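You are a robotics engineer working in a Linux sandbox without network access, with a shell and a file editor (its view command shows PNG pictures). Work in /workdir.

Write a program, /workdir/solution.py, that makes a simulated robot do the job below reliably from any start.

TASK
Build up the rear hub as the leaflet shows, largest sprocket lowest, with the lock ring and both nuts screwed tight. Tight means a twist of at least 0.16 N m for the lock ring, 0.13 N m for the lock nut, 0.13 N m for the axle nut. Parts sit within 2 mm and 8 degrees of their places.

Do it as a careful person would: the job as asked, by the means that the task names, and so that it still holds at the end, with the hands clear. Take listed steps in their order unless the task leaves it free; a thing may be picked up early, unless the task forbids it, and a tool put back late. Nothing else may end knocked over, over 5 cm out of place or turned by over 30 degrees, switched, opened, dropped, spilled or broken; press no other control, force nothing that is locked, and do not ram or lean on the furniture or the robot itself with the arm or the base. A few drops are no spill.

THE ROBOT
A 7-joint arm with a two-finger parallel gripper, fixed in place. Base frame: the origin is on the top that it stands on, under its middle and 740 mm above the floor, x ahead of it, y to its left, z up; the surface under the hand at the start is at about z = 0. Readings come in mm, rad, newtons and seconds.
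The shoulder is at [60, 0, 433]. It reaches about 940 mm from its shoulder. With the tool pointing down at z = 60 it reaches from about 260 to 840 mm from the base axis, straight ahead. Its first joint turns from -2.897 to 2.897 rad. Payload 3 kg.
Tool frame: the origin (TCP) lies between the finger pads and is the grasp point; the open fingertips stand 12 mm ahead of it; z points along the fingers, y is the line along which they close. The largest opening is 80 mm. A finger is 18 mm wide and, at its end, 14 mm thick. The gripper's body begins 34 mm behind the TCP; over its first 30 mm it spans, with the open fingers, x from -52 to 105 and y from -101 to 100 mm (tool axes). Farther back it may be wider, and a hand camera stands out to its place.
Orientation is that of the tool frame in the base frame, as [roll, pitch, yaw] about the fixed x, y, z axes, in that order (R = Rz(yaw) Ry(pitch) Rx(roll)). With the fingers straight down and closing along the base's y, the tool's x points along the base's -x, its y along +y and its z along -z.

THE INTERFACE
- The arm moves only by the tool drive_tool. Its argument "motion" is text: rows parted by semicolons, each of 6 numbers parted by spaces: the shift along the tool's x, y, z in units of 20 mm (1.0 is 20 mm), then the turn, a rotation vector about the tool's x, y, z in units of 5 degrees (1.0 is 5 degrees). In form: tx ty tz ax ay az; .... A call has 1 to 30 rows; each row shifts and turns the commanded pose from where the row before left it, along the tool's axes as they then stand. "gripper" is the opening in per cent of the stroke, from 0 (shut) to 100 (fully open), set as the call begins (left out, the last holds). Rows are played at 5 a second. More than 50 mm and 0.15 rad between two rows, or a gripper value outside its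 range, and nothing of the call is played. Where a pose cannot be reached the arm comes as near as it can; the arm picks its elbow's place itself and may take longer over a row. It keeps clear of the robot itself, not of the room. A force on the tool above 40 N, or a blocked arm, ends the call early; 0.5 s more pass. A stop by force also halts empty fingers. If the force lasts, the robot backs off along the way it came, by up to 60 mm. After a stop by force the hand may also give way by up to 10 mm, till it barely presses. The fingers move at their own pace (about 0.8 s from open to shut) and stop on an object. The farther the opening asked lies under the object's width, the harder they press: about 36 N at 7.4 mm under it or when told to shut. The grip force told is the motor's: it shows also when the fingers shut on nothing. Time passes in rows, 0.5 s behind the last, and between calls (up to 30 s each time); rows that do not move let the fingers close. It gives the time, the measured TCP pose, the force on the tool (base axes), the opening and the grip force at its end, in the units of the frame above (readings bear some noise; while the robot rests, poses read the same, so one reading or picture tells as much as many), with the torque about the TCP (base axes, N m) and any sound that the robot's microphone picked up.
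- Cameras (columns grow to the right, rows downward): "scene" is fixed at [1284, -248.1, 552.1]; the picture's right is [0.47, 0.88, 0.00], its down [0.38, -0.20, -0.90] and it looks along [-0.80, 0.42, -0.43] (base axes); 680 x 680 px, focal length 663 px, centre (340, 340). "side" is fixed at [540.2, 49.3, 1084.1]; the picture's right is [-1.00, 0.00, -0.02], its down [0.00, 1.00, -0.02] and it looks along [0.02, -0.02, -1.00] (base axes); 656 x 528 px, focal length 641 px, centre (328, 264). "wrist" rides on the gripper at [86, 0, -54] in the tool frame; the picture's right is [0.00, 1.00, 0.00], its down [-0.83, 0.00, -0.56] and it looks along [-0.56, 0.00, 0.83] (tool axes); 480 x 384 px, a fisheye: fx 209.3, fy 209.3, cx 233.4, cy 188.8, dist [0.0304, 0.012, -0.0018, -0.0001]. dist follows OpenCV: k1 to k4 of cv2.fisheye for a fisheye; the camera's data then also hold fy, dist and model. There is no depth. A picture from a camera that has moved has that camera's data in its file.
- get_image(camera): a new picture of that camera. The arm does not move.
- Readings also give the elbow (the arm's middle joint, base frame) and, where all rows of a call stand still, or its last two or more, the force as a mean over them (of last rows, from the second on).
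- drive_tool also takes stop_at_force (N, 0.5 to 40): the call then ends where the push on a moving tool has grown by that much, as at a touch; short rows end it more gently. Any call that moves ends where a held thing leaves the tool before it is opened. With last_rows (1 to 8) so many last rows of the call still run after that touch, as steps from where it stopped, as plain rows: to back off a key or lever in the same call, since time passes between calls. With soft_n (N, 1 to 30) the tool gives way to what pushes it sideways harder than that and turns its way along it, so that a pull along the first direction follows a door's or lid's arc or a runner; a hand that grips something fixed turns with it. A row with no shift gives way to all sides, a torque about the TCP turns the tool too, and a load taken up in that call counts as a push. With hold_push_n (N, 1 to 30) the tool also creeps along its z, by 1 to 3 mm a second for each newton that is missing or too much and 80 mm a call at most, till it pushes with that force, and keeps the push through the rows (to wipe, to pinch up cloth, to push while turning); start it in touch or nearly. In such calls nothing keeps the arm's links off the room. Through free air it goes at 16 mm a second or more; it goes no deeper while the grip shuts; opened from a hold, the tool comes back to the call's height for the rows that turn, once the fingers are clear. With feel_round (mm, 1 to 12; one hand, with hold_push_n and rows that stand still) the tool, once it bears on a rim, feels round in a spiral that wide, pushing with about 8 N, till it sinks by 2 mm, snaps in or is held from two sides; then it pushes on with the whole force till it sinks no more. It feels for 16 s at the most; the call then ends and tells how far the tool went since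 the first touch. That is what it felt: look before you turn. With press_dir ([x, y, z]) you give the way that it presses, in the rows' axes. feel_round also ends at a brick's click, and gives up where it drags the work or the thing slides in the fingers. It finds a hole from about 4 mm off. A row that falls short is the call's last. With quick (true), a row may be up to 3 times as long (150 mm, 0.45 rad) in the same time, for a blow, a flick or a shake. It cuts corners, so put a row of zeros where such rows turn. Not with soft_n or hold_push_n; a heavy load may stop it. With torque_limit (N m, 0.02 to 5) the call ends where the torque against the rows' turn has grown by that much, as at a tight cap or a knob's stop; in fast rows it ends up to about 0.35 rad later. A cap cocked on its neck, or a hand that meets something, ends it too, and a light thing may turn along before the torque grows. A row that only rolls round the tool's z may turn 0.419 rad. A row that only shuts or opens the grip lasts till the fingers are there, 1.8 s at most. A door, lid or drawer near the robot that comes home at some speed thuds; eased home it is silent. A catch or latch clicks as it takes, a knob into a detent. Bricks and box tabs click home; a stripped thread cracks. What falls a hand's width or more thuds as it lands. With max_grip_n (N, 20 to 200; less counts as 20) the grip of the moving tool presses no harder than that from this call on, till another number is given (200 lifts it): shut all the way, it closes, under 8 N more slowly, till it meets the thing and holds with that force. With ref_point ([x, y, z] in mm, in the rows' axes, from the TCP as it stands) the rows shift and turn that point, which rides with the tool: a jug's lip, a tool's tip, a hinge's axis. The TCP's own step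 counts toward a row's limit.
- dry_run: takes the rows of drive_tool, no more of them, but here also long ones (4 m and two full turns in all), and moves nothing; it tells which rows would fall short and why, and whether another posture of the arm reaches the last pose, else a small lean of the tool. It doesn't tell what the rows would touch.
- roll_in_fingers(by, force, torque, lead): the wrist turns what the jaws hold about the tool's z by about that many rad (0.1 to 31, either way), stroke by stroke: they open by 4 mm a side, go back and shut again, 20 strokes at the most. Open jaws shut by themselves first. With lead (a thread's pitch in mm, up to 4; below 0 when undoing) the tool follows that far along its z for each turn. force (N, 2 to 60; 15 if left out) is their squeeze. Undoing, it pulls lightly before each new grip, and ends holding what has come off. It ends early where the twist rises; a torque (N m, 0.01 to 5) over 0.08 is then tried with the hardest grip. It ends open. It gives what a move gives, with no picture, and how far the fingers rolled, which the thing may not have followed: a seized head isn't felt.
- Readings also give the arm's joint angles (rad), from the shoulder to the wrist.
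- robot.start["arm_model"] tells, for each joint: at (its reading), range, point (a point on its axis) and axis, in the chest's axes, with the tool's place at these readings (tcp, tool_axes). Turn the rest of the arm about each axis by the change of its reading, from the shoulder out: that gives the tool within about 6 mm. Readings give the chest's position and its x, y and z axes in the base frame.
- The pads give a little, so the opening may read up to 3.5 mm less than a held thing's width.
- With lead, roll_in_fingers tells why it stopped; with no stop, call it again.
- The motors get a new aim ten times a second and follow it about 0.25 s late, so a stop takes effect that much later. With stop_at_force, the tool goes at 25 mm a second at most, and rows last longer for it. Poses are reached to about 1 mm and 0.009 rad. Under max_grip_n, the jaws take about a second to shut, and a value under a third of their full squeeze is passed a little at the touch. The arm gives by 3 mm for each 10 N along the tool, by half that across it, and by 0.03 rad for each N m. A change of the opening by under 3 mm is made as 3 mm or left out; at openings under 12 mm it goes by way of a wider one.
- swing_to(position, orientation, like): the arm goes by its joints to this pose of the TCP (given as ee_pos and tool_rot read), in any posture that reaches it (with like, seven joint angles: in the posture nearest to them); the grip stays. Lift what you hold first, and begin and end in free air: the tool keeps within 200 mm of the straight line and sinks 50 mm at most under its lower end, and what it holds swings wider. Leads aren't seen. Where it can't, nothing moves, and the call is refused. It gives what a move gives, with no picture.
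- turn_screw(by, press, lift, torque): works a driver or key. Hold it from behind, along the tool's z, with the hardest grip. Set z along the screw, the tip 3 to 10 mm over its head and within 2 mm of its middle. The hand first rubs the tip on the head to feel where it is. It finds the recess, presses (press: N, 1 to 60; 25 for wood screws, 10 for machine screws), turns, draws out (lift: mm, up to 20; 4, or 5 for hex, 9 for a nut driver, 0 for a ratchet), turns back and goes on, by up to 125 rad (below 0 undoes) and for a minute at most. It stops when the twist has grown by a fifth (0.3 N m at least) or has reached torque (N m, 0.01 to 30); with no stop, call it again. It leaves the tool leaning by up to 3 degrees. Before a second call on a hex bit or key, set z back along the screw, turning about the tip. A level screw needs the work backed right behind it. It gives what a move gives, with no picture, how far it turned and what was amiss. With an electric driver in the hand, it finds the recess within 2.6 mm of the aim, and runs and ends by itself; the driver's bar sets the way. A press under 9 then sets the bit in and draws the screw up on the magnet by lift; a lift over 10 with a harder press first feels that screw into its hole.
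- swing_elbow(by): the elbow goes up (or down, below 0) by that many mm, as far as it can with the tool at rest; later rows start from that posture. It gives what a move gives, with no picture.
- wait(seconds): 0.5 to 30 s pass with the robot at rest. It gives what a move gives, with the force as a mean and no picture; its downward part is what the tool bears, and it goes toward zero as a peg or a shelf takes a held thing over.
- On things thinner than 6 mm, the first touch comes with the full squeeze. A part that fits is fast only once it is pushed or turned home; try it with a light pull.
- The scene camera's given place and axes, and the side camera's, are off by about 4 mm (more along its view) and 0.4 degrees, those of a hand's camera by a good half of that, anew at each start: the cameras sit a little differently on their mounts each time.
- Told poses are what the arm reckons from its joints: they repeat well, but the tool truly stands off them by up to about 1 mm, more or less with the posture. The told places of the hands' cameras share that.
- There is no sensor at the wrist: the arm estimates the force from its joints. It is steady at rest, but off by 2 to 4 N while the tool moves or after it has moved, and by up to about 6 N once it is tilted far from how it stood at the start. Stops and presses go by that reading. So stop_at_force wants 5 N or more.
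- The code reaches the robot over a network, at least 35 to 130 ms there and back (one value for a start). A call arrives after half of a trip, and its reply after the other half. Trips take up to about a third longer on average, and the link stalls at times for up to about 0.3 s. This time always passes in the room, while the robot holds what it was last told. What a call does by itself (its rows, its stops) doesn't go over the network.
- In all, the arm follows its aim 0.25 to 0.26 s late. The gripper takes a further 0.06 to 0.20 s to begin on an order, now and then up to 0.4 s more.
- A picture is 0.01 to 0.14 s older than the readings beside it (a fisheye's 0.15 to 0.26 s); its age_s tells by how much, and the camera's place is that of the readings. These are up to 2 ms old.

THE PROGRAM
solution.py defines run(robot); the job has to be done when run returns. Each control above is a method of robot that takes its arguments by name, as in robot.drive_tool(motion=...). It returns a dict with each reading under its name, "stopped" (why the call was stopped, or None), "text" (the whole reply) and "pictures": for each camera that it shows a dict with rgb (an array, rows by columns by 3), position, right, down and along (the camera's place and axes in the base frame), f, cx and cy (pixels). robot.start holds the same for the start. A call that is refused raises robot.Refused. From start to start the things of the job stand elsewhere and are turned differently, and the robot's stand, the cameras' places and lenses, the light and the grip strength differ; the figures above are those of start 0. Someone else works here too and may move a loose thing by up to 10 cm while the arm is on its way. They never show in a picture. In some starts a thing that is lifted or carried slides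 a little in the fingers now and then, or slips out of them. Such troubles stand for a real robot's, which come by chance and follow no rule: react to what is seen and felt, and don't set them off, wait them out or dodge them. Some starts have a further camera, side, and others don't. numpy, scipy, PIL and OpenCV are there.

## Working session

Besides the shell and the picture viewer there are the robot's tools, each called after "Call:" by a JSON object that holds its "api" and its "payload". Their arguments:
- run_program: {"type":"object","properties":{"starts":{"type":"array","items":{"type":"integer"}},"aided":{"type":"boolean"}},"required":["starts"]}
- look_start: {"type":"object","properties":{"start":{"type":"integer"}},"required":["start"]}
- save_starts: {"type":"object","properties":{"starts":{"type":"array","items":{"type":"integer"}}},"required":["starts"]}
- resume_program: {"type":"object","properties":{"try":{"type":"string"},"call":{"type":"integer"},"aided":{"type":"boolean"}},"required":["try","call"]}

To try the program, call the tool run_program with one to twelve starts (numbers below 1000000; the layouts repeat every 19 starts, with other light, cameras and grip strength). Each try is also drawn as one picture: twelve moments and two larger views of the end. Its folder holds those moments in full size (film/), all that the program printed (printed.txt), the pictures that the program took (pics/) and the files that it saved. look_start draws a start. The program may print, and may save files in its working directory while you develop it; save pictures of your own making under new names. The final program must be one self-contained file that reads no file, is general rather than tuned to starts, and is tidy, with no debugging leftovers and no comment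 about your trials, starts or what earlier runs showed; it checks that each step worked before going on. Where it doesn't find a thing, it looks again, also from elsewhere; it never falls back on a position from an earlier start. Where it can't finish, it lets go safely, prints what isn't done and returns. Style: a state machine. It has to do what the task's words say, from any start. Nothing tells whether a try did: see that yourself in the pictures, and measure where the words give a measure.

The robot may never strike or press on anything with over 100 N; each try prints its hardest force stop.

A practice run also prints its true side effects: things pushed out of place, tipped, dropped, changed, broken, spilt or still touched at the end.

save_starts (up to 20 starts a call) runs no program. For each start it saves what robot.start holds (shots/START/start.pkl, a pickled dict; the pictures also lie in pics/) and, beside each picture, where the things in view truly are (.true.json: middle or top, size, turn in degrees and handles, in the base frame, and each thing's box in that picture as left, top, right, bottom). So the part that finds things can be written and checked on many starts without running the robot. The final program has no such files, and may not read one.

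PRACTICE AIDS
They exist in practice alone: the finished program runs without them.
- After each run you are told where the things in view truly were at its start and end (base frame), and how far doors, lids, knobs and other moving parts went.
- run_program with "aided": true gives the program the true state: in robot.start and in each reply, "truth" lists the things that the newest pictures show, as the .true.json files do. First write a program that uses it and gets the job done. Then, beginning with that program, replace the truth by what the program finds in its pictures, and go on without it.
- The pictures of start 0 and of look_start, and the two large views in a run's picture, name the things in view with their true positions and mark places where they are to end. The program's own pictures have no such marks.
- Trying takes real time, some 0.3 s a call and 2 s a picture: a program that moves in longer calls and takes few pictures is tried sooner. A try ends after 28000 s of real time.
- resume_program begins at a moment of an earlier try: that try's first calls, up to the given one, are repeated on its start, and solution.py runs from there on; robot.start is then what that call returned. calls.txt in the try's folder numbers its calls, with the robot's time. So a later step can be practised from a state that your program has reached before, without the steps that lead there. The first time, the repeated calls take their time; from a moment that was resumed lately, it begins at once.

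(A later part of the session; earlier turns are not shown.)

```bash
cd /workdir && sed -n 760,1060p src/60_job.py; cat src/50_grips.py
```

```text
            tilt = 0.5 if height == part.seat else 4
            fit = Fit([Sight(picture, part.shape, lambda x, T=start: T @ nudge(x), blockers)], (0.2, 0.2, 1, tilt, tilt, 8), search=400, rounds=2)
            found.append((fit.score + 0.06 * (height == part.seat), height + fit.x[2]))
        note('on axle', max(found), np.array([f[0] for f in found]))
        return max(found)

    def check_on_axle(self):
        arm, part = self.arm, self.part
        arm.grip(max(arm.opening, 45))
        arm.move(self.over_axle(TIP + 8), step=25, rest=1)
        picture = arm.look()
        part.pose = self.hub @ pose((0, 0, part.seat))
        self.furnish()
        self.measure_hub([picture])
        score, height = self.find_on_axle(picture)
        if score < 0.38:
            raise Trouble('the %s is not on the axle' % part.name)
        part.pose = self.hub @ pose((0, 0, height))
        if height < part.seat + 1.5 and (part.tight or not part.twist):
            return self.count_in
        self.presses += 1
        if self.presses > 4:
            raise Trouble('the %s does not go home' % part.name)
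        return self.screw_down if part.twist else self.press_down_axle

    def press_down_axle(self):
        """Push a part that has caught on the axle down, a fingertip on either side."""
        arm, part = self.arm, self.part
        arm.grip(13)
        arm.settle(self.over_axle(TIP + 3))
        arm.push(TIP + 4 - part.seat - part.above, 10)
        return self.check_on_axle

    def count_in(self):
        self.stack.append(self.part)
        self.furnish()
        return self.next_part

    # ------------------------------------------------------------ states: onto the freehub

    def tool_for(self, height, phase, x=0.0, y=0.0):
        """The tool pose that puts the held part on the hub's axis at this height."""
        return self.hub @ pose((x, y, height), turn(EZ, phase)) @ inverse(self.held)

    def lowest(self, phase, opening, grip=None):
        """The least height to which the open hand can bring the part."""
        heights = np.arange(RIM + 2, max(self.part.seat, 140), -0.5)
        T = self.hub @ pose(R=turn(EZ, phase)) @ (inverse(self.held) if grip is None else grip)
        clear = self.room.hand_clearance([shifted(T, height * EZ) for height in heights], hand_balls(opening))
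        free = np.cumprod(clear > 0.6).astype(bool)
        return heights[free][-1] if free[0] else None

    def plan_threading(self, opening, before, after):
        """Choose from which side the hand brings the part; before and after are its offsets (tool frame)."""
        part, options = self.part, []
        for phase in np.arange(0, 360, SPLINE if part.teeth else 20):
            low = self.lowest(phase, opening)
            if low is not None:
                above, deep = self.tool_for(TIP + 12, phase), self.tool_for(low, phase)
                poses = [above @ pose(before), above, deep, deep @ pose(after), shifted(deep @ pose(after), 70 * EZ)]
                options.append((0.1 * max(0, low - 155) + 0.1 * gap(above, self.arm.T)[1], poses, phase))
        _, poses, part.phase = self.arm.choose(options)
        self.arm.go(poses)

    def held_on_hub(self):
        """Where the held part's origin is in the hub's frame."""
        return apply(inverse(self.hub), (self.arm.T @ self.held)[:3, 3])

    def work_onto_splines(self, low):
        """Push the held part down the freehub; where it catches, circle and twist it under a light load."""
        arm, part = self.arm, self.part
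        arm.settle(self.tool_for(RIM + 3, part.phase))
        slack = arm.aim @ inverse(arm.T)
        x = y = 0.0
        for size in (1.0, 1.4, 1.4, 1.9, 1.9, 2.5, 2.5, None):
            here = self.held_on_hub()
            stopped = arm.push(here[2] + 0.5 - low)
            here = self.held_on_hub()
            note('   ->', stopped, here, 'low', low, arm.reply['force'])
            if here[2] < low + 0.8 or here[2] < 154:
                return
            if size is None:
                break
            if here[2] < RIM - 1.8:
                x, y, size = here[0], here[1], 0.5
            spiral = [(*heading(40 * i)[:2] * size * min(1, i / 12), 0) for i in range(1, 20)]
            twists = [(0, 0, share * (1.5 + size)) for share in (0.5, 1, 0.5, 0, -0.5, -1, -0.5, 0)] if part.teeth else [(0, 0, 0)]
            arm.drive(*[slack @ self.tool_for(here[2] - 1.0, part.phase + spin, x + dx, y + dy)
                        for dx, dy, spin in spiral + twists], stop_at_force=12)
            note('   wiggle', self.held_on_hub(), arm.reply['force'], arm.opening)
        if here[2] > 156.5:
            raise Trouble('the %s does not go on' % part.name)

    def thread_plate(self):
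        arm, part = self.arm, self.part
        after = (0, 0, -26)
        self.plan_threading(1.8, (-47, 0, -37), after)
        pictures = [arm.look()]
        arm.move(self.tool_for(TIP + 12, part.phase), rest=1)
        pictures.append(arm.look())
        self.measure_hub(pictures)
        arm.move(self.tool_for(TIP + 12, part.phase), self.tool_for(RIM + 8, part.phase), step=25, rest=1)
        pictures.append(arm.look())
        self.measure_hub(pictures)
        self.work_onto_splines(max(self.lowest(part.phase, 1.8), 150))
        arm.grip(5.5)
        released = arm.aim
        arm.move(released @ pose(after), step=8)
        over = shifted(released @ pose((0, 0, -10)), 22 * EZ)
        arm.move(shifted(arm.aim, 22 * EZ), over, opening=1, rest=1)
        stopped = arm.drive(shifted(over, (self.hub[2, 3] + part.seat + 18 - over[2, 3]) * EZ), step=4, stop_at_force=8)
        note('tap', stopped, arm.T[2, 3] - part.seat)
        arm.move(shifted(released @ pose((0, 0, -20)), 45 * EZ), rest=1)
        return self.check_seat

    def measure_held(self, pictures):
        """Where the part sits in the fingers: it may have turned or tipped there. Tells by how many degrees."""
        part, held = self.part, self.held
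        spin, search = (3, 2000) if part.disc else (0.1, 4000)

        def bias(start):
            return -np.degrees(gap(held, start)[1]) / 1500

        starts = [turned(held, EZ, a) for a in part.spins]
        score, found = self.best_fit(pictures, starts, (1.5, 1.5, 1, 3, 3, spin), bias, search=search)
        if score < (0.42 if part.disc else 0.65):
            starts = [turned(turned(held, held[1, :3], tilt), EZ, a) for tilt in range(-40, 41, 10) for a in part.spins]
            score, found = max((score, found), self.best_fit(pictures, starts, (2.5, 2.5, 2, 4, 4, spin), bias, search=search),
                               key=lambda result: result[0])
        note('held', score, (inverse(held) @ found)[:3, 3], np.degrees(rotvec(held[:3, :3].T @ found[:3, :3])))
        if score < 0.3:
            raise Trouble('the %s is not in the hand' % part.name)
        self.held = found
        self.arm.load = load_balls(part, found)
        return np.degrees(gap(held, found)[1])

    def thread_ring(self):
        arm, part = self.arm, self.part
        opening = min(80, 2 * part.radius + 8)
        back = self.held[:3, :3] @ unit(inverse(self.held)[:3, :3] @ -EZ * (1, 1, 0))
        after = 30 * self.held[:3, 2] + 75 * back
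        if self.misfits:
            pictures = [arm.look()]
            self.measure_held(pictures)
            self.held = self.respin(pictures, self.held)
        self.plan_threading(opening, 55 * back, 0 * after)
        pictures = [arm.look()]
        arm.move(self.tool_for(TIP + 12, part.phase), rest=1)
        pictures.append(arm.look())
        slid = self.measure_held(pictures)
        self.measure_hub(pictures)
        if slid > 8:
            self.plan_threading(opening, 0 * back, 0 * back)
        arm.move(self.tool_for(TIP + 12, part.phase), self.tool_for(RIM + 8, part.phase), step=25, rest=1)
        pictures.append(arm.look())
        if self.measure_held(pictures[-1:]) > 8:
            raise Trouble('the %s has shifted in the fingers' % part.name)
        self.measure_hub(pictures)
        self.work_onto_splines(min(self.lowest(part.phase, opening) or RIM, RIM - 0.5))
        arm.grip(opening)
        arm.move(shifted(arm.aim, 25 * EZ), arm.aim @ pose(after), rest=1)
        return self.check_seat

    def find_on_freehub(self, pictures):
        """The part's pose in the hub's frame, on its seat or caught higher up; None if it is not there."""
        part, fits = self.part, []
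        blockers = [self.blockers(picture, part.name) for picture in pictures]
        for height in np.arange(part.seat, RIM + 4, 3.0):
            start = self.hub @ pose((0, 0, height), turn(EZ, part.phase))
            tilt = 1.0 if height == part.seat else 5.0
            sights = [Sight(picture, part.shape, lambda x, T=start: T @ nudge(x), solids) for picture, solids in zip(pictures, blockers)]
            fits.append(Fit(sights, (0.4, 0.4, 1.2, tilt, tilt, 1.5), search=600, rounds=2, most=400))
        best = max(fits, key=lambda fit: fit.score)
        note('seat', best, np.array([fit.score for fit in fits]))
        if best.score > (0.28 if part.disc else 0.55):
            return inverse(self.hub) @ best.sights[0].place(best.x)
        cocked = [turned(self.hub @ pose((0, 0, RIM - tilt / 5), turn(heading(a), tilt)), EZ, spin)
                  for tilt in (0, 14, 28) for a in range(0, 360 if tilt else 1, 45) for spin in part.spins]
        score, found = self.best_fit(pictures, cocked, (2, 2, 3, 6, 6, 3), search=600, rounds=2, most=300)
        return inverse(self.hub) @ found if score > (0.42 if part.disc else 0.62) else None

    def check_seat(self):
        arm, part = self.arm, self.part
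        self.let_go()
        picture = arm.look()
        part.pose = self.hub @ pose((0, 0, part.seat))
        self.furnish()
        self.measure_hub([picture])
        found = self.find_on_freehub([picture])
        if found is None:
            raise Trouble('the %s is not on the hub' % part.name)
        part.pose = self.hub @ found
        self.furnish()
        if found[2, 3] < part.seat + (1.6 if part.seat < 155 else 1.0):
            return self.count_in
        self.presses += 1
        if self.presses > 12:
            raise Trouble('the %s does not go home' % part.name)
        return self.take_fallen if self.presses % 4 == 0 and found[2, 3] > 153 else self.press_down

    def press_down(self):
        """Push a part that has caught on the splines down, one finger on its high side."""
        arm, part = self.arm, self.part
        found, opening = inverse(self.hub) @ part.pose, 36.5
        options = []
        for around, lean in itertools.product(range(0, 360, 15), (45, 55)):
            R = rim_grip(around, lean, 5)[:3, :3]
            tips = pose(-R @ (-9, 0, 12), R)
            above, deep = (self.hub @ shifted(tips, height * EZ) for height in (RIM + 14, part.seat + part.above))
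            if self.room.hand_clearance([above, shifted(deep, 3 * EZ)], hand_balls(opening), (part.name,)).min() > 0.5:
                options.append((abs(unit(found[:2, 2]) @ heading(around)[:2]), [above, deep], None))
        _, (above, deep), _ = arm.choose(options)
        arm.grip(opening)
        arm.go([above, deep])
        stopped = arm.drive(deep, step=3, stop_at_force=14)
        note('press', stopped, arm.T[2, 3] - deep[2, 3])
        arm.move(shifted(arm.aim, 1.5 * EZ))
        arm.grip(50)
        arm.move(above, rest=1)
        return self.check_seat

    # ------------------------------------------------------------ states: when a step has failed

    def recover(self):
        """Get the hand into the open, and go on from where the part really is."""
        arm, part = self.arm, self.part
        if part is None:
            return self.survey
        arm.grip(None)
        if self.held is not None and self.holding() and (not part.soft or self.measure_small(arm.look())):
            self.misfits += 1
            if np.hypot(*self.held_on_hub()[:2]) < 15:
                arm.move(shifted(arm.aim, max(0, TIP + part.below + 10 - self.held_on_hub()[2]) * EZ), step=10)
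            return self.carry
        if self.held is not None:
            part.pose = arm.T @ self.held
        self.let_go()
        arm.grip(max(arm.opening, min(80, self.width + 12)))
        if np.linalg.norm((arm.T - self.hub)[:2, 3]) > 70:
            arm.move(shifted(arm.aim, max(0, 120 - arm.aim[2, 3]) * EZ), step=20)
        return self.locate

    def look_at_hub(self):
        """A picture of the hub's top from aslant above."""
        top = apply(self.hub, (0, 0, RIM))
        near = bearing(self.arm.T[:3, 3] + 80 * self.arm.T[:3, 0] - top)
        return self.arm.view(top, [top + 85 * heading(near + a) + 150 * EZ for a in (0, 60, -60, 120, -120, 180)])

    def locate(self):
        """The part is not in the hand: look on the hub, where it last was, and in its holder, before searching the bench."""
        arm, part = self.arm, self.part
        if part.pose is not None:
            self.last, part.pose = part.pose, None
        self.furnish()
        if self.last is not None and np.linalg.norm((self.last - self.hub)[:2, 3]) < 70:
            picture = self.look_at_hub()
            self.measure_hub([picture])
            if part.small:
                score, height = self.find_on_axle(picture)
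                if score > 0.38:
                    part.pose = self.hub @ pose((0, 0, height))
                    arm.grip(self.small_opening() + 10)
                    arm.go([self.over_axle(TIP + 8), self.over_axle(RIM)])
                    return self.check_on_axle
            elif self.find_on_freehub([picture]) is not None:
                return self.check_seat
        if part.disc:
            return self.search_disc
        if part.home is not None:
            home = self.board @ part.home
            score, found = self.best_fit(self.look_round(home[:3, 3], (270,)), [home], (2, 2, 2, 5, 5, 0.01))
            if score > 0.55:
                part.pose = found
                self.furnish()
                return self.fetch
        if self.last is not None:
            self.spots.insert(0, (1.0, part.look, self.resting(part, self.last[:3, 3], np.eye(3))[:3, 3]))
        return self.search

    def finish(self):
        arm = self.arm
        for name in ('wrist', 'scene'):
            arm.look(name)
        try:
            arm.move(shifted(arm.aim, 90 * EZ))
            if len(self.stack) < len(self.parts):
                arm.view(apply(self.board, (-100, -60, 0)), apply(self.board, [(-100, -100, 380)]))
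        except Trouble:
            pass
        arm.look('scene')
        missing = [part.name for part in self.parts if part not in self.stack and not part.skip]
        print('Not done (%s): %s' % (self.trouble, ', '.join(missing[:2])) if missing else 'The hub is built up.')


def note(*things):
    pass


def run(robot):
    Job(robot).run()


# ---------------------------------------------------------------- grips, as poses of the tool in a part's frame

def face_grip(part, around, flip):
    """The pads pinch a plate's two faces near its rim."""
    out, depth = heading(around), np.clip(part.radius - 30, 14, 18)
    return pose(out * (part.radius - depth + 12), np.column_stack([np.cross(out, flip * EZ), flip * EZ, -out]))


def rim_grip(around, lean, reach):
    """The pads close across a diameter; the hand leans from the axis towards `around`, camera uppermost,
    and the fingertips reach this far under the part's origin."""
    out, s, c = heading(around), np.sin(np.radians(lean)), np.cos(np.radians(lean))
    R = axes(-c * EZ - s * out, s * EZ - c * out)
    slant = max(abs(s), 1e-6)
    wide, long = min(18, reach / slant), min(17, reach / c)
    x = (wide + (reach - long * c) / slant) / 2 - 9
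    z = 12 - (long + (reach - wide * slant) / c) / 2
    return pose(-R @ (x * np.sign(s), 0, z), R)


def edge_grip(part, towards, side, lean, reach):
    """One pad stands in a thin part's bore and the other on its rim."""
    return pose(heading(towards) * (part.radius + 15.3) / 2) @ rim_grip(towards + side, lean, reach)


def diameter_grip(part, towards, side, lean, reach):
    return rim_grip(towards + side, lean, reach)


def valleys(part):
    """The directions in which a pad lies firmly on a thin part's rim."""
    return (np.arange(part.teeth or 24) + 0.5) * 360 / (part.teeth or 24)


def bearing(v):
    return float(np.degrees(np.arctan2(v[1], v[0])))


def load_balls(part, held):
    """Balls in the tool frame that fill a held part."""
    size = max(part.below, part.above) + 3
    points = np.vstack([circle(r, 0, int(r) + 4) for r in np.arange(part.radius - 2, 4, -14)])
    return np.c_[apply(held, points), np.full(len(points), size)]


def upright_grips(part):
    """The fingers point down a small part's axis, on a nut's flats."""
    return [pose((0, 0, 12 - part.reach), turn(EZ, yaw) @ DOWN) for yaw in range(0, 360, 60 if part.kind == 'nut' else 15)]


def slanted_grips(part):
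    """Grips across a small part as it lies, with the hand leaning this way and that."""
    R = part.pose[:3, :3]
    arounds = np.arange(0, 360, 10 if part.kind == 'nut' else 20)
    if abs(R[2, 2]) < 0.995:
        level = bearing(R[2, :2]) + np.array([90, 270])
        arounds = np.r_[level, arounds[np.abs(heading(arounds) @ R[2]) < 0.15]]
    grips = []
    for y, lean, aside in itertools.product(heading(arounds), range(-48, 49, 8), (0, -3.5, 3.5, -7, 7)):
        z = turn(y, lean) @ unit(np.cross(y, np.cross(y, R[2])))
        frame = np.column_stack([np.cross(y, z), y, z])
        grips.append(pose(frame @ (aside, 0, -12), frame))
    return grips


def off_flats(part, grip):
    """How far a nut is gripped from across its flats (0) towards across its corners (1)."""
    return abs(bearing(grip[:3, 1]) % 60 - 30) / 30 if part.kind == 'nut' else 0.0


def pad_overlap(part, grip):
    """How many millimetres of a small part's side lie between the pads."""
    half = min(part.below, part.above)
    x, _, z = apply(inverse(grip), np.linspace(-half, half, 21)[:, None] * EZ).T
    return 2 * half * np.mean((np.abs(x) < 7.5) & (z < 11) & (z > -4))


def standing_pose(part, grip, balls):
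    """(cost, tool pose) that sets a gripped part on its base, over the origin of a flat top."""
    out = []
    flips = [np.eye(3)] + [turn(grip[:3, 1], 180)] * (part.below == part.above)
    for flip, tip in itertools.product(flips, (0, -10, 10, -20, 20, -30, 30)):
        P = pose(R=turn(grip[:3, 1], tip) @ flip)
        hand = (apply(P @ grip, balls[:, :3])[:, 2] - balls[:, 3]).min()
        low = apply(P, part.shape.sharp[::3, 0])[:, 2].min()
        height = max(0.3 - low, 1.0 - hand)
        out.append(((height + low) / 3 + abs(tip) / 25, shifted(P @ grip, height * EZ)))
    return min(out, key=lambda option: option[0])
```

```bash
cd /workdir && cat src/27_find.py src/20_camera.py dev/log.py dev/x8.py
```

```text
# ---------------------------------------------------------------- finding things

def nudge(x):
    """A small change of pose: shifts in mm, then turns in degrees, about x, y and z."""
    return pose(x[:3], rotmat(np.radians(x[3:6])))


def tints(rgb):
    """How much redder than green, and how much greener than blue, each pixel is (-1 to 1)."""
    r, g, b = np.moveaxis(np.asarray(rgb, np.float32) + 6, -1, 0)
    return (r - g) / (r + g), (g - b) / (g + b)


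def top_view(picture, points):
    """The picture's colours at a grid of points, and where it shows them."""
    pixels = picture.project(points)
    shown = picture.holds(pixels) & ((points - picture.eye) @ picture.T[:3, 2] > 0)
    return picture.sample(picture.rgb, np.where(shown[..., None], pixels, 0)), shown


def disc_filter(image, radius, hole=0.0):
    span = np.arange(-int(radius) - 1, int(radius) + 2)
    r = np.hypot(*np.meshgrid(span, span))
    kernel = np.clip(radius - r + 0.5, 0, 1) * (np.clip(r - hole + 0.5, 0, 1) if hole else 1)
    return cv2.filter2D(image.astype(np.float32), -1, (kernel / kernel.sum()).astype(np.float32))


def find_board(picture, parts):
    """(score, pose) of the board, from the six red spacers and the hub's blue block."""
    cell = 3.0
    grid = np.stack(np.meshgrid(np.arange(-500, 1100, cell), np.arange(-1000, 1000, cell), [27.0]), -1)[:, :, 0]
    rgb, shown = top_view(picture, grid)
    rg, gb = tints(rgb)
    red = np.clip(rg - gb, -0.1, 0.35) * shown
    ring = disc_filter(red, 22 / cell, 16 / cell) - np.maximum(disc_filter(red, 11 / cell), disc_filter(red, 36 / cell, 29 / cell))
    ring = ndimage.maximum_filter(np.clip(ring / 0.15, 0, 1), 3)
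    blue = disc_filter(np.clip((-rg - 2 * gb) / 0.15, 0, 1) * (gb < 0.02) * shown, 45 / cell)
    spots = np.array([part.home[:3, 3] for part in parts if part.kind == 'spacer'])
    rows, columns = np.nonzero(blue > 0.1)
    best = (0.0, None)
    for yaw in np.arange(0, 360, 1.5) if len(rows) else ():
        steps = np.round(spots @ turn(EZ, yaw).T / cell).astype(int)
        score = 3 * blue[rows, columns] + sum(ring[(rows + dy) % len(ring), (columns + dx) % ring.shape[1]] for dx, dy, _ in steps)
        i = score.argmax()
        if score[i] > best[0]:
            best = (score[i], pose(grid[rows[i], columns[i]] * (1, 1, 0), turn(EZ, yaw)))
    return best


def spot_maps(picture, grid, radii):
    """For each look, how much the picture shows such a thing at each point of a millimetre grid."""
    rgb, shown = top_view(picture, grid)
    rgb = cv2.GaussianBlur(rgb, (0, 0), 0.8)
    around = cv2.medianBlur(rgb, 61)
    redder, greener = np.subtract(tints(rgb), tints(around))
    lighter = np.log((rgb.sum(2) + 20.0) / (around.sum(2) + 20.0))
    greyer = np.hypot(*tints(around)) - np.hypot(*tints(rgb))
    evidence = {
        'gold': np.maximum((greener - 0.04) / 0.12, (lighter - 0.2) / 0.25),
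        'red': (redder - greener - 0.05) / 0.15,
        'black': -lighter / 0.7 - 0.15 + np.clip(greyer / 0.25, -0.5, 0.4),
        'grey': np.maximum(lighter / 0.6, -lighter / 1.5) + greyer / 0.12 - 0.15}
    maps = {}
    for look, radius in radii.items():
        image = np.clip(evidence[look], 0, 1)
        maps[look] = disc_filter(image, radius, (0.8 if look == 'red' else 0.55) * radius) - 1.5 * disc_filter(image, 1.25 * radius + 9, 1.25 * radius + 3)
    return maps, np.clip(unit(picture.eye - grid)[..., 2] - 0.6, 0, 1) * shown


def find_spots(pictures, blockers, board, radii):
    """(score, look, point) of the small things that the pictures show on the bench, the clearest first."""
    flat = np.stack(np.meshgrid(np.arange(-440.0, 480), np.arange(TABLE_EDGE, 220.0), [0.0]), -1)[:, :, 0]
    grid = apply(board, flat + EZ * (ndimage.uniform_filter(ground(flat), 21) + 7)[..., None])
    views = [spot_maps(picture, grid, radii) for picture in pictures]
    spots = []
    for look, radius in radii.items():
        best = np.max([maps[look] * (weight > 0) for maps, weight in views], 0)
        peaks = (best == ndimage.maximum_filter(best, int(1.5 * radius))) & (best > 0.2)
        points = grid[peaks]
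        scores = np.array([ndimage.maximum_filter(maps[look], 7)[peaks] for maps, _ in views])
        weights = np.array([weight[peaks] * ~hidden(points, picture.eye, solids, 1.0)
                            for (_, weight), picture, solids in zip(views, pictures, blockers)])
        means = (scores * weights).sum(0) / (weights.sum(0) + 0.03)
        spots += [(score, look, point) for score, point in zip(means, points) if score > 0.15]
    return sorted(spots, key=lambda spot: -spot[0])


def side_shade(pictures, T):
    """How light a nut's flats look beside the ground round it."""
    shades = []
    for picture in pictures:
        side = apply(T, circle(8.4, 0, 48))
        facing = np.argsort(((side - T[:3, 3]) * (side - picture.eye)).sum(1))[:16]
        flats, around = (np.median(picture.sample(picture.rgb, picture.project(points)[None]).mean(2))
                         for points in (side[facing], T[:3, 3] + circle(22, -3, 48)))
        shades.append(flats / max(around, 1))
    return float(np.mean(shades))


class DiscFinder:
    """Looks for poses in which a disc's face is of one colour, and its bore and surroundings of another."""

    def __init__(self, part, pictures, blockers):
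        self.part, self.pictures, self.images = part, pictures, []
        radii = (max(part.radius - 8, 19.2), 19.2, part.radius + 2.5, 13.5)
        self.points = np.vstack([circle(radius, 0, 14) @ turn(EZ, 13 * i).T for i, radius in enumerate(radii)])
        for picture, solids in zip(pictures, blockers):
            rgb = cv2.GaussianBlur(picture.rgb, (0, 0), 0.7)
            redder, greener = tints(rgb)
            rows, columns = np.mgrid[:rgb.shape[0]:2, :rgb.shape[1]:2]
            pixels = np.c_[columns.ravel(), rows.ravel()]
            shown = picture.holds(pixels) & ~hidden(picture.at_height(pixels, 30), picture.eye, solids, 1.0)
            shown = cv2.resize(shown.reshape(rows.shape).astype(np.float32), rgb.shape[1::-1])
            self.images.append(np.dstack([np.log(rgb.sum(2) + 20.0) / 0.3, redder / 0.045, greener / 0.06, shown]).astype(np.float32))

    def rate(self, centres, normals):
        x = unit(np.cross(normals, (0.6, 0.8, 0.0)))
        points = centres[:, None] + self.points[:, :1] * x[:, None] + self.points[:, 1:2] * np.cross(normals, x)[:, None]
        total, weight = 0.0, 0.5
        for picture, image in zip(self.pictures, self.images):
            pixels = picture.project(points).astype(np.float32)
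            samples = cv2.remap(image, pixels, None, cv2.INTER_LINEAR).reshape(len(points), 2, -1, 4)
            colours, shown = samples[..., :3], samples[..., 3]
            mean = (colours[:, 0] * shown[:, 0, :, None]).sum(1) / (shown[:, 0].sum(1)[:, None] + 1e-3)
            unlike = 1 - np.exp(-0.5 * ((colours - mean[:, None, None]) ** 2).sum(3))
            face, around = ((unlike * shown).sum(2) / (shown.sum(2) + 1e-3)).T
            share = shown.mean(2).prod(1) * np.abs((unit(picture.eye - centres) * normals).sum(1))
            total, weight = total + share * (around - face), weight + share
        return total / weight

    def search(self, centres, normals, count=5):
        """The best poses that these many guesses lead to."""
        scores = np.concatenate([self.rate(centres[i:i + 10000], normals[i:i + 10000]) for i in range(0, len(centres), 10000)])
        for keep, size in ((600, 7), (400, 5), (250, 4), (150, 3), (100, 2), (60, 1.5), (60, 1), (60, 0.7)):
            best = np.argsort(-scores)[:keep]
            noise = RNG.normal(0, size, (2, keep, 6000 // keep, 3))
            noise[:, :, 0] = 0
            centres, normals = centres[best, None] + noise[0], unit(normals[best, None] + noise[1] / self.part.radius)
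            scores = self.rate(centres.reshape(-1, 3), normals.reshape(-1, 3)).reshape(keep, -1)
            fittest = np.arange(keep), scores.argmax(1)
            centres, normals, scores = centres[fittest], normals[fittest], scores[fittest]
        poses = []
        for i in np.argsort(-scores):
            if all(np.linalg.norm(centres[i] - T[:3, 3]) > 6 or abs(normals[i] @ T[:3, 2]) < 0.98 for T in poses):
                poses.append(pose(centres[i], axes(normals[i])))
        return poses[:count]


def fallen_guesses(part, board, near, count=60000):
    """Centres and normals of poses in which a disc may have come to rest: many near a point, some in its slot."""
    tilts = np.radians(RNG.uniform(0, 1, count) ** 1.7 * 90)[:, None]
    normals = heading(RNG.uniform(0, 360, count)) * np.sin(tilts) + EZ * np.cos(tilts)
    centres = apply(inverse(board), near) + RNG.normal(0, 1, (count, 3)) * RNG.choice([35, 80, 200], (count, 1))
    centres[:, 2] = ground(centres) + 1 + part.radius * np.sin(tilts[:, 0]) + 17 * RNG.uniform(0, 1, count) ** 2
    scatter = RNG.normal(0, 1, (2, count // 20, 3))
    centres[::20] = part.home[:3, 3] + scatter[0] * (15, 4, 4)
    normals[::20] = unit(part.home[:3, 2] + 0.08 * scatter[1])
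    return apply(board, centres), normals @ board[:3, :3].T


# ---------------------------------------------------------------- pictures

OPPONENTS = np.array([[0.33, 0.5, -0.25], [0.33, 0, 0.5], [0.33, -0.5, -0.25]], np.float32)


def camera_pose(data):
    u, _, vt = np.linalg.svd(np.column_stack([data['right'], data['down'], data['along']]))
    return pose(data['position'], u @ vt)


class Picture:
    """A camera picture with its lens and its pose in the base frame."""

    def __init__(self, data, T=None):
        self.rgb = np.asarray(data['rgb'], np.uint8)
        self.T = camera_pose(data) if T is None else T
        self.f = np.array([data['f'], data.get('fy') or data['f']], float)
        self.centre = np.array([data['cx'], data['cy']], float)
        self.dist = list(data['dist']) if data.get('model') == 'fisheye' else None
        self.tool = None

    @property
    def eye(self):
        return self.T[:3, 3]

    def _bend(self, angle):
        return angle * np.polyval(self.dist[::-1] + [1], angle ** 2)

    def project(self, points):
        X = (np.asarray(points, float) - self.eye) @ self.T[:3, :3]
        if self.dist is None:
            return X[..., :2] / np.maximum(X[..., 2:], 1e-3) * self.f + self.centre
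        r = np.linalg.norm(X[..., :2], axis=-1, keepdims=True) + 1e-9
        return X[..., :2] / r * self._bend(np.minimum(np.arctan2(r, X[..., 2:]), 1.6)) * self.f + self.centre

    def rays(self, pixels):
        xy = (np.asarray(pixels, float) - self.centre) / self.f
        r = np.linalg.norm(xy, axis=-1, keepdims=True) + 1e-9
        if self.dist is None:
            angle = np.arctan(r)
        else:
            table = np.linspace(0, 1.6, 400)
            angle = np.interp(r, self._bend(table), table)
        return np.concatenate([xy / r * np.sin(angle), np.cos(angle)], -1) @ self.T[:3, :3].T

    def at_height(self, pixels, z):
        rays = self.rays(pixels)
        return self.eye + rays * (z - self.eye[2]) / np.minimum(rays[..., 2:], -1e-3)

    def holds(self, pixels, border=4):
        """Whether the pixels lie within the picture and, for a fisheye, within its circle."""
        inside = ((pixels > border) & (pixels < np.array(self.rgb.shape[1::-1]) - border)).all(-1)
        if self.dist is None:
            return inside
        return inside & (np.linalg.norm((pixels - self.centre) / self.f, axis=-1) < 1.12)

    def sample(self, image, pixels):
        maps = np.asarray(pixels, np.float32)
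        return cv2.remap(image, maps[..., 0], maps[..., 1], cv2.INTER_CUBIC, borderMode=cv2.BORDER_REPLICATE)

    def gradients(self):
        """Colour gradients along the columns and rows, in units of the picture's grain."""
        image = cv2.GaussianBlur(self.rgb.astype(np.float32), (0, 0), 0.7) @ OPPONENTS
        both = [cv2.Scharr(image, -1, 1, 0), cv2.Scharr(image, -1, 0, 1)]
        lit = self.rgb.max(2) > 12
        grain = np.percentile(np.hypot(*both)[lit], 35, axis=0) if lit.any() else np.ones(3)
        return [g / np.maximum(grain, 0.35 * grain[0] + 1e-3).astype(np.float32) for g in both]

    def edges_across(self, pixels, normals, reach):
        """Offsets and strengths (0 to 1) of the clearest edges along each normal."""
        keep = 3 + reach // 3
        if not len(pixels):
            return np.zeros((0, keep)), np.zeros((0, keep))
        steps = np.arange(-reach - 0.5, reach + 0.6, 0.5)
        line = pixels[:, None] + normals[:, None] * steps[:, None]
        gx, gy = (self.sample(g, line) for g in self.gradients)
        nx, ny = normals[:, 0, None, None], normals[:, 1, None, None]
        across, along = ((gx * nx + gy * ny) ** 2).sum(2), ((gy * nx - gx * ny) ** 2).sum(2)
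        size = np.sqrt(across)
        before, middle, after = size[:, :-2], size[:, 1:-1], size[:, 2:]
        peak = (middle > before) & (middle >= after)
        offsets = steps[1:-1] + 0.25 * (before - after) / np.minimum(before - 2 * middle + after, -1e-6) * peak
        strength = (across / (across + 4 * along + 14))[:, 1:-1] * peak
        best = np.argsort(-strength, 1)[:, :keep]
        return np.take_along_axis(offsets, best, 1), np.take_along_axis(strength, best, 1)


# ================================================================ dev layer
import time,pickle,os,traceback
np.set_printoptions(precision=2, suppress=True, linewidth=220)
_log=open('log.txt','w') if os.getcwd()!='/workdir' else None
_J={'n':0,'job':None,'fits':0}
def _fmt(t):
    if isinstance(t,Fit): return 'x%s err%s score %.2f sup %.0f'%(t.x,t.error,t.score,t.support)
    if isinstance(t,(float,np.floating)): return '%.2f'%t
    return str(t)
def note(*things):
    j=_J['job']; extra=''
    for t in things:
        if isinstance(t,Fit) and t.sights:
            _J['fits']+=1; extra=' #%d'%_J['fits']
            pickle.dump([(getattr(s.picture,'n',None),s.samples(t.x,1200)[1:3]) for s in t.sights],open('fit_%04d.pkl'%_J['fits'],'wb'))
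    print('%6.1f c%d'%(j.arm.reply['t'],_J.get('calls',0)),*[_fmt(t) for t in things],extra,file=_log,flush=True)
_look=Arm.look
def _logged_look(self,camera='wrist'):
    p=_look(self,camera); _J['n']+=1; p.n=_J['n']; j=_J['job']
    d=dict(p.__dict__); d.update(truth=self.seen.get('truth'),q=self.q,hub=j.hub,board=j.board,held=j.held,part=j.part and j.part.name,stack=[(x.name,getattr(x,'phase',0)) for x in j.stack],poses={x.name:x.pose for x in j.parts})
    pickle.dump(d,open('snap_%d.pkl'%p.n,'wb'))
    msg=''
    if j.part is not None and j.hub is not None and self.seen.get('truth'):
        guess=(self.T@j.held) if j.held is not None else j.part.pose
        key='spacer' if j.part.kind=='spacer' else j.part.name.split()[-1]
        c=[t for t in self.seen['truth'] if t['name'].endswith(key) and abs(t['size'][0]-2*j.part.radius)<3]
        if c and guess is None: guess=j.hub@pose((0,0,j.part.seat))
        if c:
            t=min(c,key=lambda t:np.linalg.norm(t['centre']-guess[:3,3]))
            msg='TRUE-guess %s z %d yaw %.0f (guess %.1f) tilt %d'%(t['centre']-guess[:3,3],t['centre'][2],t['yaw'],bearing(guess[:3,0]),t['tilt'])
    if camera=='wrist':
        C=camera_pose(self.seen['pictures'][camera]); b=C[:3,3]-apply(self.T,(85.62,0,-54.45)); b0=_J.setdefault('b0',b)
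        msg+=' db %s'%(b-b0)
    note('  pic',p.n,camera,msg); return p
Arm.look=_logged_look
class _Counting:
    def __init__(s,r): s._r=r; s.start=r.start; s.Refused=r.Refused
    def __getattr__(s,n):
        f=getattr(s._r,n)
        def g(**k):
            try: d=f(**k)
            except s._r.Refused as e:
                note('REFUSED',n,str(e)[:400],'q',_J['job'].arm.q,'like',np.array(k.get('like',0))); raise
            _J['calls']=_J.get('calls',0)+1
            if n!='get_image':
                snd=[l for l in d['text'].split('\n') if 'sound' in l or 'hear' in l or 'microphone' in l]
                if d['stopped'] or snd or n in ('roll_in_fingers',): note('   ',n,(d['stopped'] or '')[:150],snd,d['text'].split('\n')[0][:300] if n=='roll_in_fingers' else '')
            return d
        return g
def _wrap(name):
    f=getattr(Job,name)
    def g(self,*a,**k):
        if j_limit(self): raise RuntimeError('limit')
        note('==',name,self.part.name if self.part else '','real %.0f cpu %.0f'%(time.time()-_J['t0'],time.process_time()))
        pickle.dump(_state(self),open('state_%04d.pkl'%_J.get('calls',0),'wb'))
        return f(self,*a,**k)
    g.__name__=name; setattr(Job,name,g)
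def _state(j):
    a=j.arm
    return dict(leaflet=j.leaflet,width=j.width,setbacks=j.setbacks,last=j.last,misfits=j.misfits,board=j.board,hub=j.hub,held=j.held,part=j.part and j.part.name,stack=[p.name for p in j.stack],parts={p.name:(p.pose,getattr(p,'phase',0)) for p in j.parts},mount=a.mount,q=a.q,aim=a.aim,load=a.load,level=a.level)
for _n in STATES_TO_LOG: _wrap(_n)
def run(robot):
    _J['t0']=time.time(); j=Job(_Counting(robot)); _J['job']=j
    try: j.run()
    except Exception:
        note(traceback.format_exc()); print(traceback.format_exc().split('\n')[-2])
        try: j.arm.look(); j.arm.look('scene')
        except Exception: pass
    print('stack',len(j.stack),'real %.0f'%(time.time()-_J['t0']))
def _restore(j,path):
    s=pickle.load(open(path,'rb')); by={p.name:p for p in j.parts}; a=j.arm
    if s['board'] is not None: j.set_board(s['board'])
    j.__dict__.update({k:s[k] for k in ('leaflet','width','setbacks','last','misfits') if k in s})
    j.hub=s['hub']; j.held=s['held']; j.part=by.get(s['part']); j.stack=[by[n] for n in s['stack']]
    for n,(T,ph) in s['parts'].items(): by[n].pose=T; by[n].phase=ph
    a.mount=s['mount']; a.aim=s['aim']; a.load=s['load']; a.level=s['level']
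    j.furnish()
def _experiment(f,path=None):
    def run(robot):
        _J['t0']=time.time()
        if path and 'arm_model' not in robot.start:
            st=pickle.load(open('/workdir/shots/%s/start.pkl'%path.split('start')[1].split('/')[0],'rb'))
            s=dict(st); s.update({k:v for k,v in robot.start.items() if k!='pictures'})
        else: s=robot.start
        c=_Counting(robot); c.start=s
        if 'wrist' not in s.get('pictures',{}): s['pictures']=pickle.load(open('/workdir/shots/0/start.pkl','rb'))['pictures']
        j=Job(c); _J['job']=j
        if path: _restore(j,path)
        try: f(j)
        except Exception:
            note(traceback.format_exc()); print(traceback.format_exc().split('\n')[-2])
    return run
def j_limit(j): return j.arm.reply['t']>_J.get('tmax',3600)

_run=run
def run(robot):
    seed=int(np.asarray(robot.start['pictures']['scene']['rgb']).sum())%100000; rng=np.random.default_rng(seed)
    lo,hi=RANGES[seed%len(RANGES)]; done=set(); move=Arm.move; nxt=Job.next_part
    def next_part(self):
        if len(self.stack)>=hi: return self.finish
        return nxt(self)
    Job.next_part=next_part
    def lift(a,*poses,**k):
        j=_J['job']; part=j.part
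        if k.get('step')!=30 or j.held is None or part.name in done or not lo<=j.parts.index(part)<hi: return move(a,*poses,**k)
        done.add(part.name); mode=rng.choice(['lift','lift','route']); h=rng.uniform(30,90) if part.disc else rng.uniform(8,30)
        if mode=='lift': move(a,*[shifted(a.aim,s*h*EZ) for s in (.2,1)],step=31)
        else:
            move(a,*poses,step=31); move(a,shifted(a.aim,max(0,150-a.aim[2,3])*EZ))
            goal=min((j.tool_for(TIP+12,ph) for ph in range(0,360,40)),key=lambda T:gap(T,a.aim)[1])
            a.go([between(a.aim,goal,rng.uniform(.05,.4))])
        a.drive(shifted(a.aim,25*EZ),rest=8,opening=min(80,a.opening+8)); a.grip(j.width-2.8 if part.soft else 0,3)
        note('DROP',part.name,mode); raise Trouble('dropped on purpose')
    Arm.move=lift; _J['tmax']=2200
    _run(robot)
RANGES=[(0,7),(7,14)]
```

```bash
cd /workdir && cat dev/flow.py dev/ed.py dev/t31.py; ls; ls -d tries/* | tail -8; for d in tries/020*/*/ tries/020*; do [ -f $d/log.txt ] && { echo "$d $(grep -c TROUBLE $d/log.txt)"; grep -E "TROUBLE|left the tool" $d/log.txt | head -3 | cut -c1-130; }; done
```

```text
import re,sys,glob
short={'search_disc':'sd','take_fallen':'TF','stand_in_slot':'SLOT','stand_up':'UP','thread_plate':'tp','thread_ring':'tr','pinch_plate':'pp','take_cog':'tc','take_spacer':'ts','press_down':'pd','search':'s','scan':'scan','take_upright':'tu','take_slanted':'TS','screw_down':'sc','press_down_axle':'pda','slide_on':'on'}
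for f in sorted(g for a in sys.argv[1:] for g in glob.glob('/workdir/runs/%s*/log.txt'%a)):
    print('#',f.split('/')[3]); part=None; row=[]; ev=False
    def flush():
        if ev: print('  %s:'%part[:9],re.sub(r'(\bs )+','s ',' '.join(row)))
    for l in open(f):
        m=re.match(r' *\S+ c(\d+) == (\w+) (.*) real',l)
        if m:
            if m.group(3)!=part: flush(); part,row,ev=m.group(3),[],False
            if m.group(2) in short: row.append(short[m.group(2)])
        elif 'TROUBLE' in l:
            t=l.split('TROUBLE ')[1].strip(); c=l.split()[1]; ev=True
            row.append('DROP' if 'purpose' in t else '[%s %s]'%(c,'SLIP' if 'left the' in t else t.replace('the '+part,'').strip()[:28]))
        elif 'disc at' in l:
            m=re.search(r'disc at (\S+) \[(.*)\] tilt (\S+)',l); t=float(m.group(3)); row.append('(%s z%.0f t%.0f)'%(m.group(1),float(m.group(2).split()[2]),min(t,180-t)))
        elif ' touch ' in l: row.append('touch' if 'True' in l else '')
        elif 'Traceback' in l: row.append('CRASH'); ev=True
    flush()
def sub(f,a,b):
    f='/workdir/'+f; s=open(f).read(); assert a in s,(f,a); open(f,'w').write(s.replace(a,b,1))
def cut(f,a,b,new):
    f='/workdir/'+f; s=open(f).read(); i=s.index(a); k=s.index(b,i); open(f,'w').write(s[:i]+new+s[k:])
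exec(open('/workdir/dev/t14.py').read().split("if __name__")[0])
import re
def at_state(r,call):
    s=pickle.load(open(f'/workdir/runs/{r}/state_{call:04d}.pkl','rb'))
    class R: start=cam.start(int(r.split('start')[1])%19)
    j=Job(R); by={p.name:p for p in j.parts}; a=j.arm
    j.__dict__.update({k:s[k] for k in ('leaflet','width','setbacks','last','misfits') if k in s}); j.set_board(s['board']); j.hub=s['hub']; j.held=s['held']; j.part=by.get(s['part']); j.stack=[by[n] for n in s['stack']]
    for n,(T,ph) in s['parts'].items(): by[n].pose=T; by[n].phase=ph
    a.mount=s['mount']; a.aim=a.T=s['aim']; a.load=s['load']; a.level=s['level']; a.q=s.get('q',a.q); j.furnish(); return j
def pics_before(r,call,k=2):
    out=[]
    for l in open(f'/workdir/runs/{r}/log.txt'):
        m=re.search(r' c(\d+) +pic (\d+) wrist',l)
        if m and int(m.group(1))<=call: out.append(int(m.group(2)))
    return [snap(r,n) for n in out[-k:]]
if __name__=='__main__':
    ims=[]
    for r,c in (('018_start38',380),('018_start44',172),('018_start53',138),('018_start50',138)):
        j=at_state(r,c); P=j.part.pose
        if P is None: continue
        print(r,j.part.name,P[:3,3],apply(inverse(j.board),P[:3,3]),'axis',P[:3,2],'dist',np.linalg.norm(P[:3,3]-j.arm.kin.shoulder),j.arm.kin.shoulder)
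        ims+=[zoom(p,P[:3,3],60,2.5,None,.6) for p in pics_before(r,c)]
    show(ims,4)
dev
pics
runs
shots
solution.py
src
start0
vls: cannot access 'tries/*': No such file or directory
```

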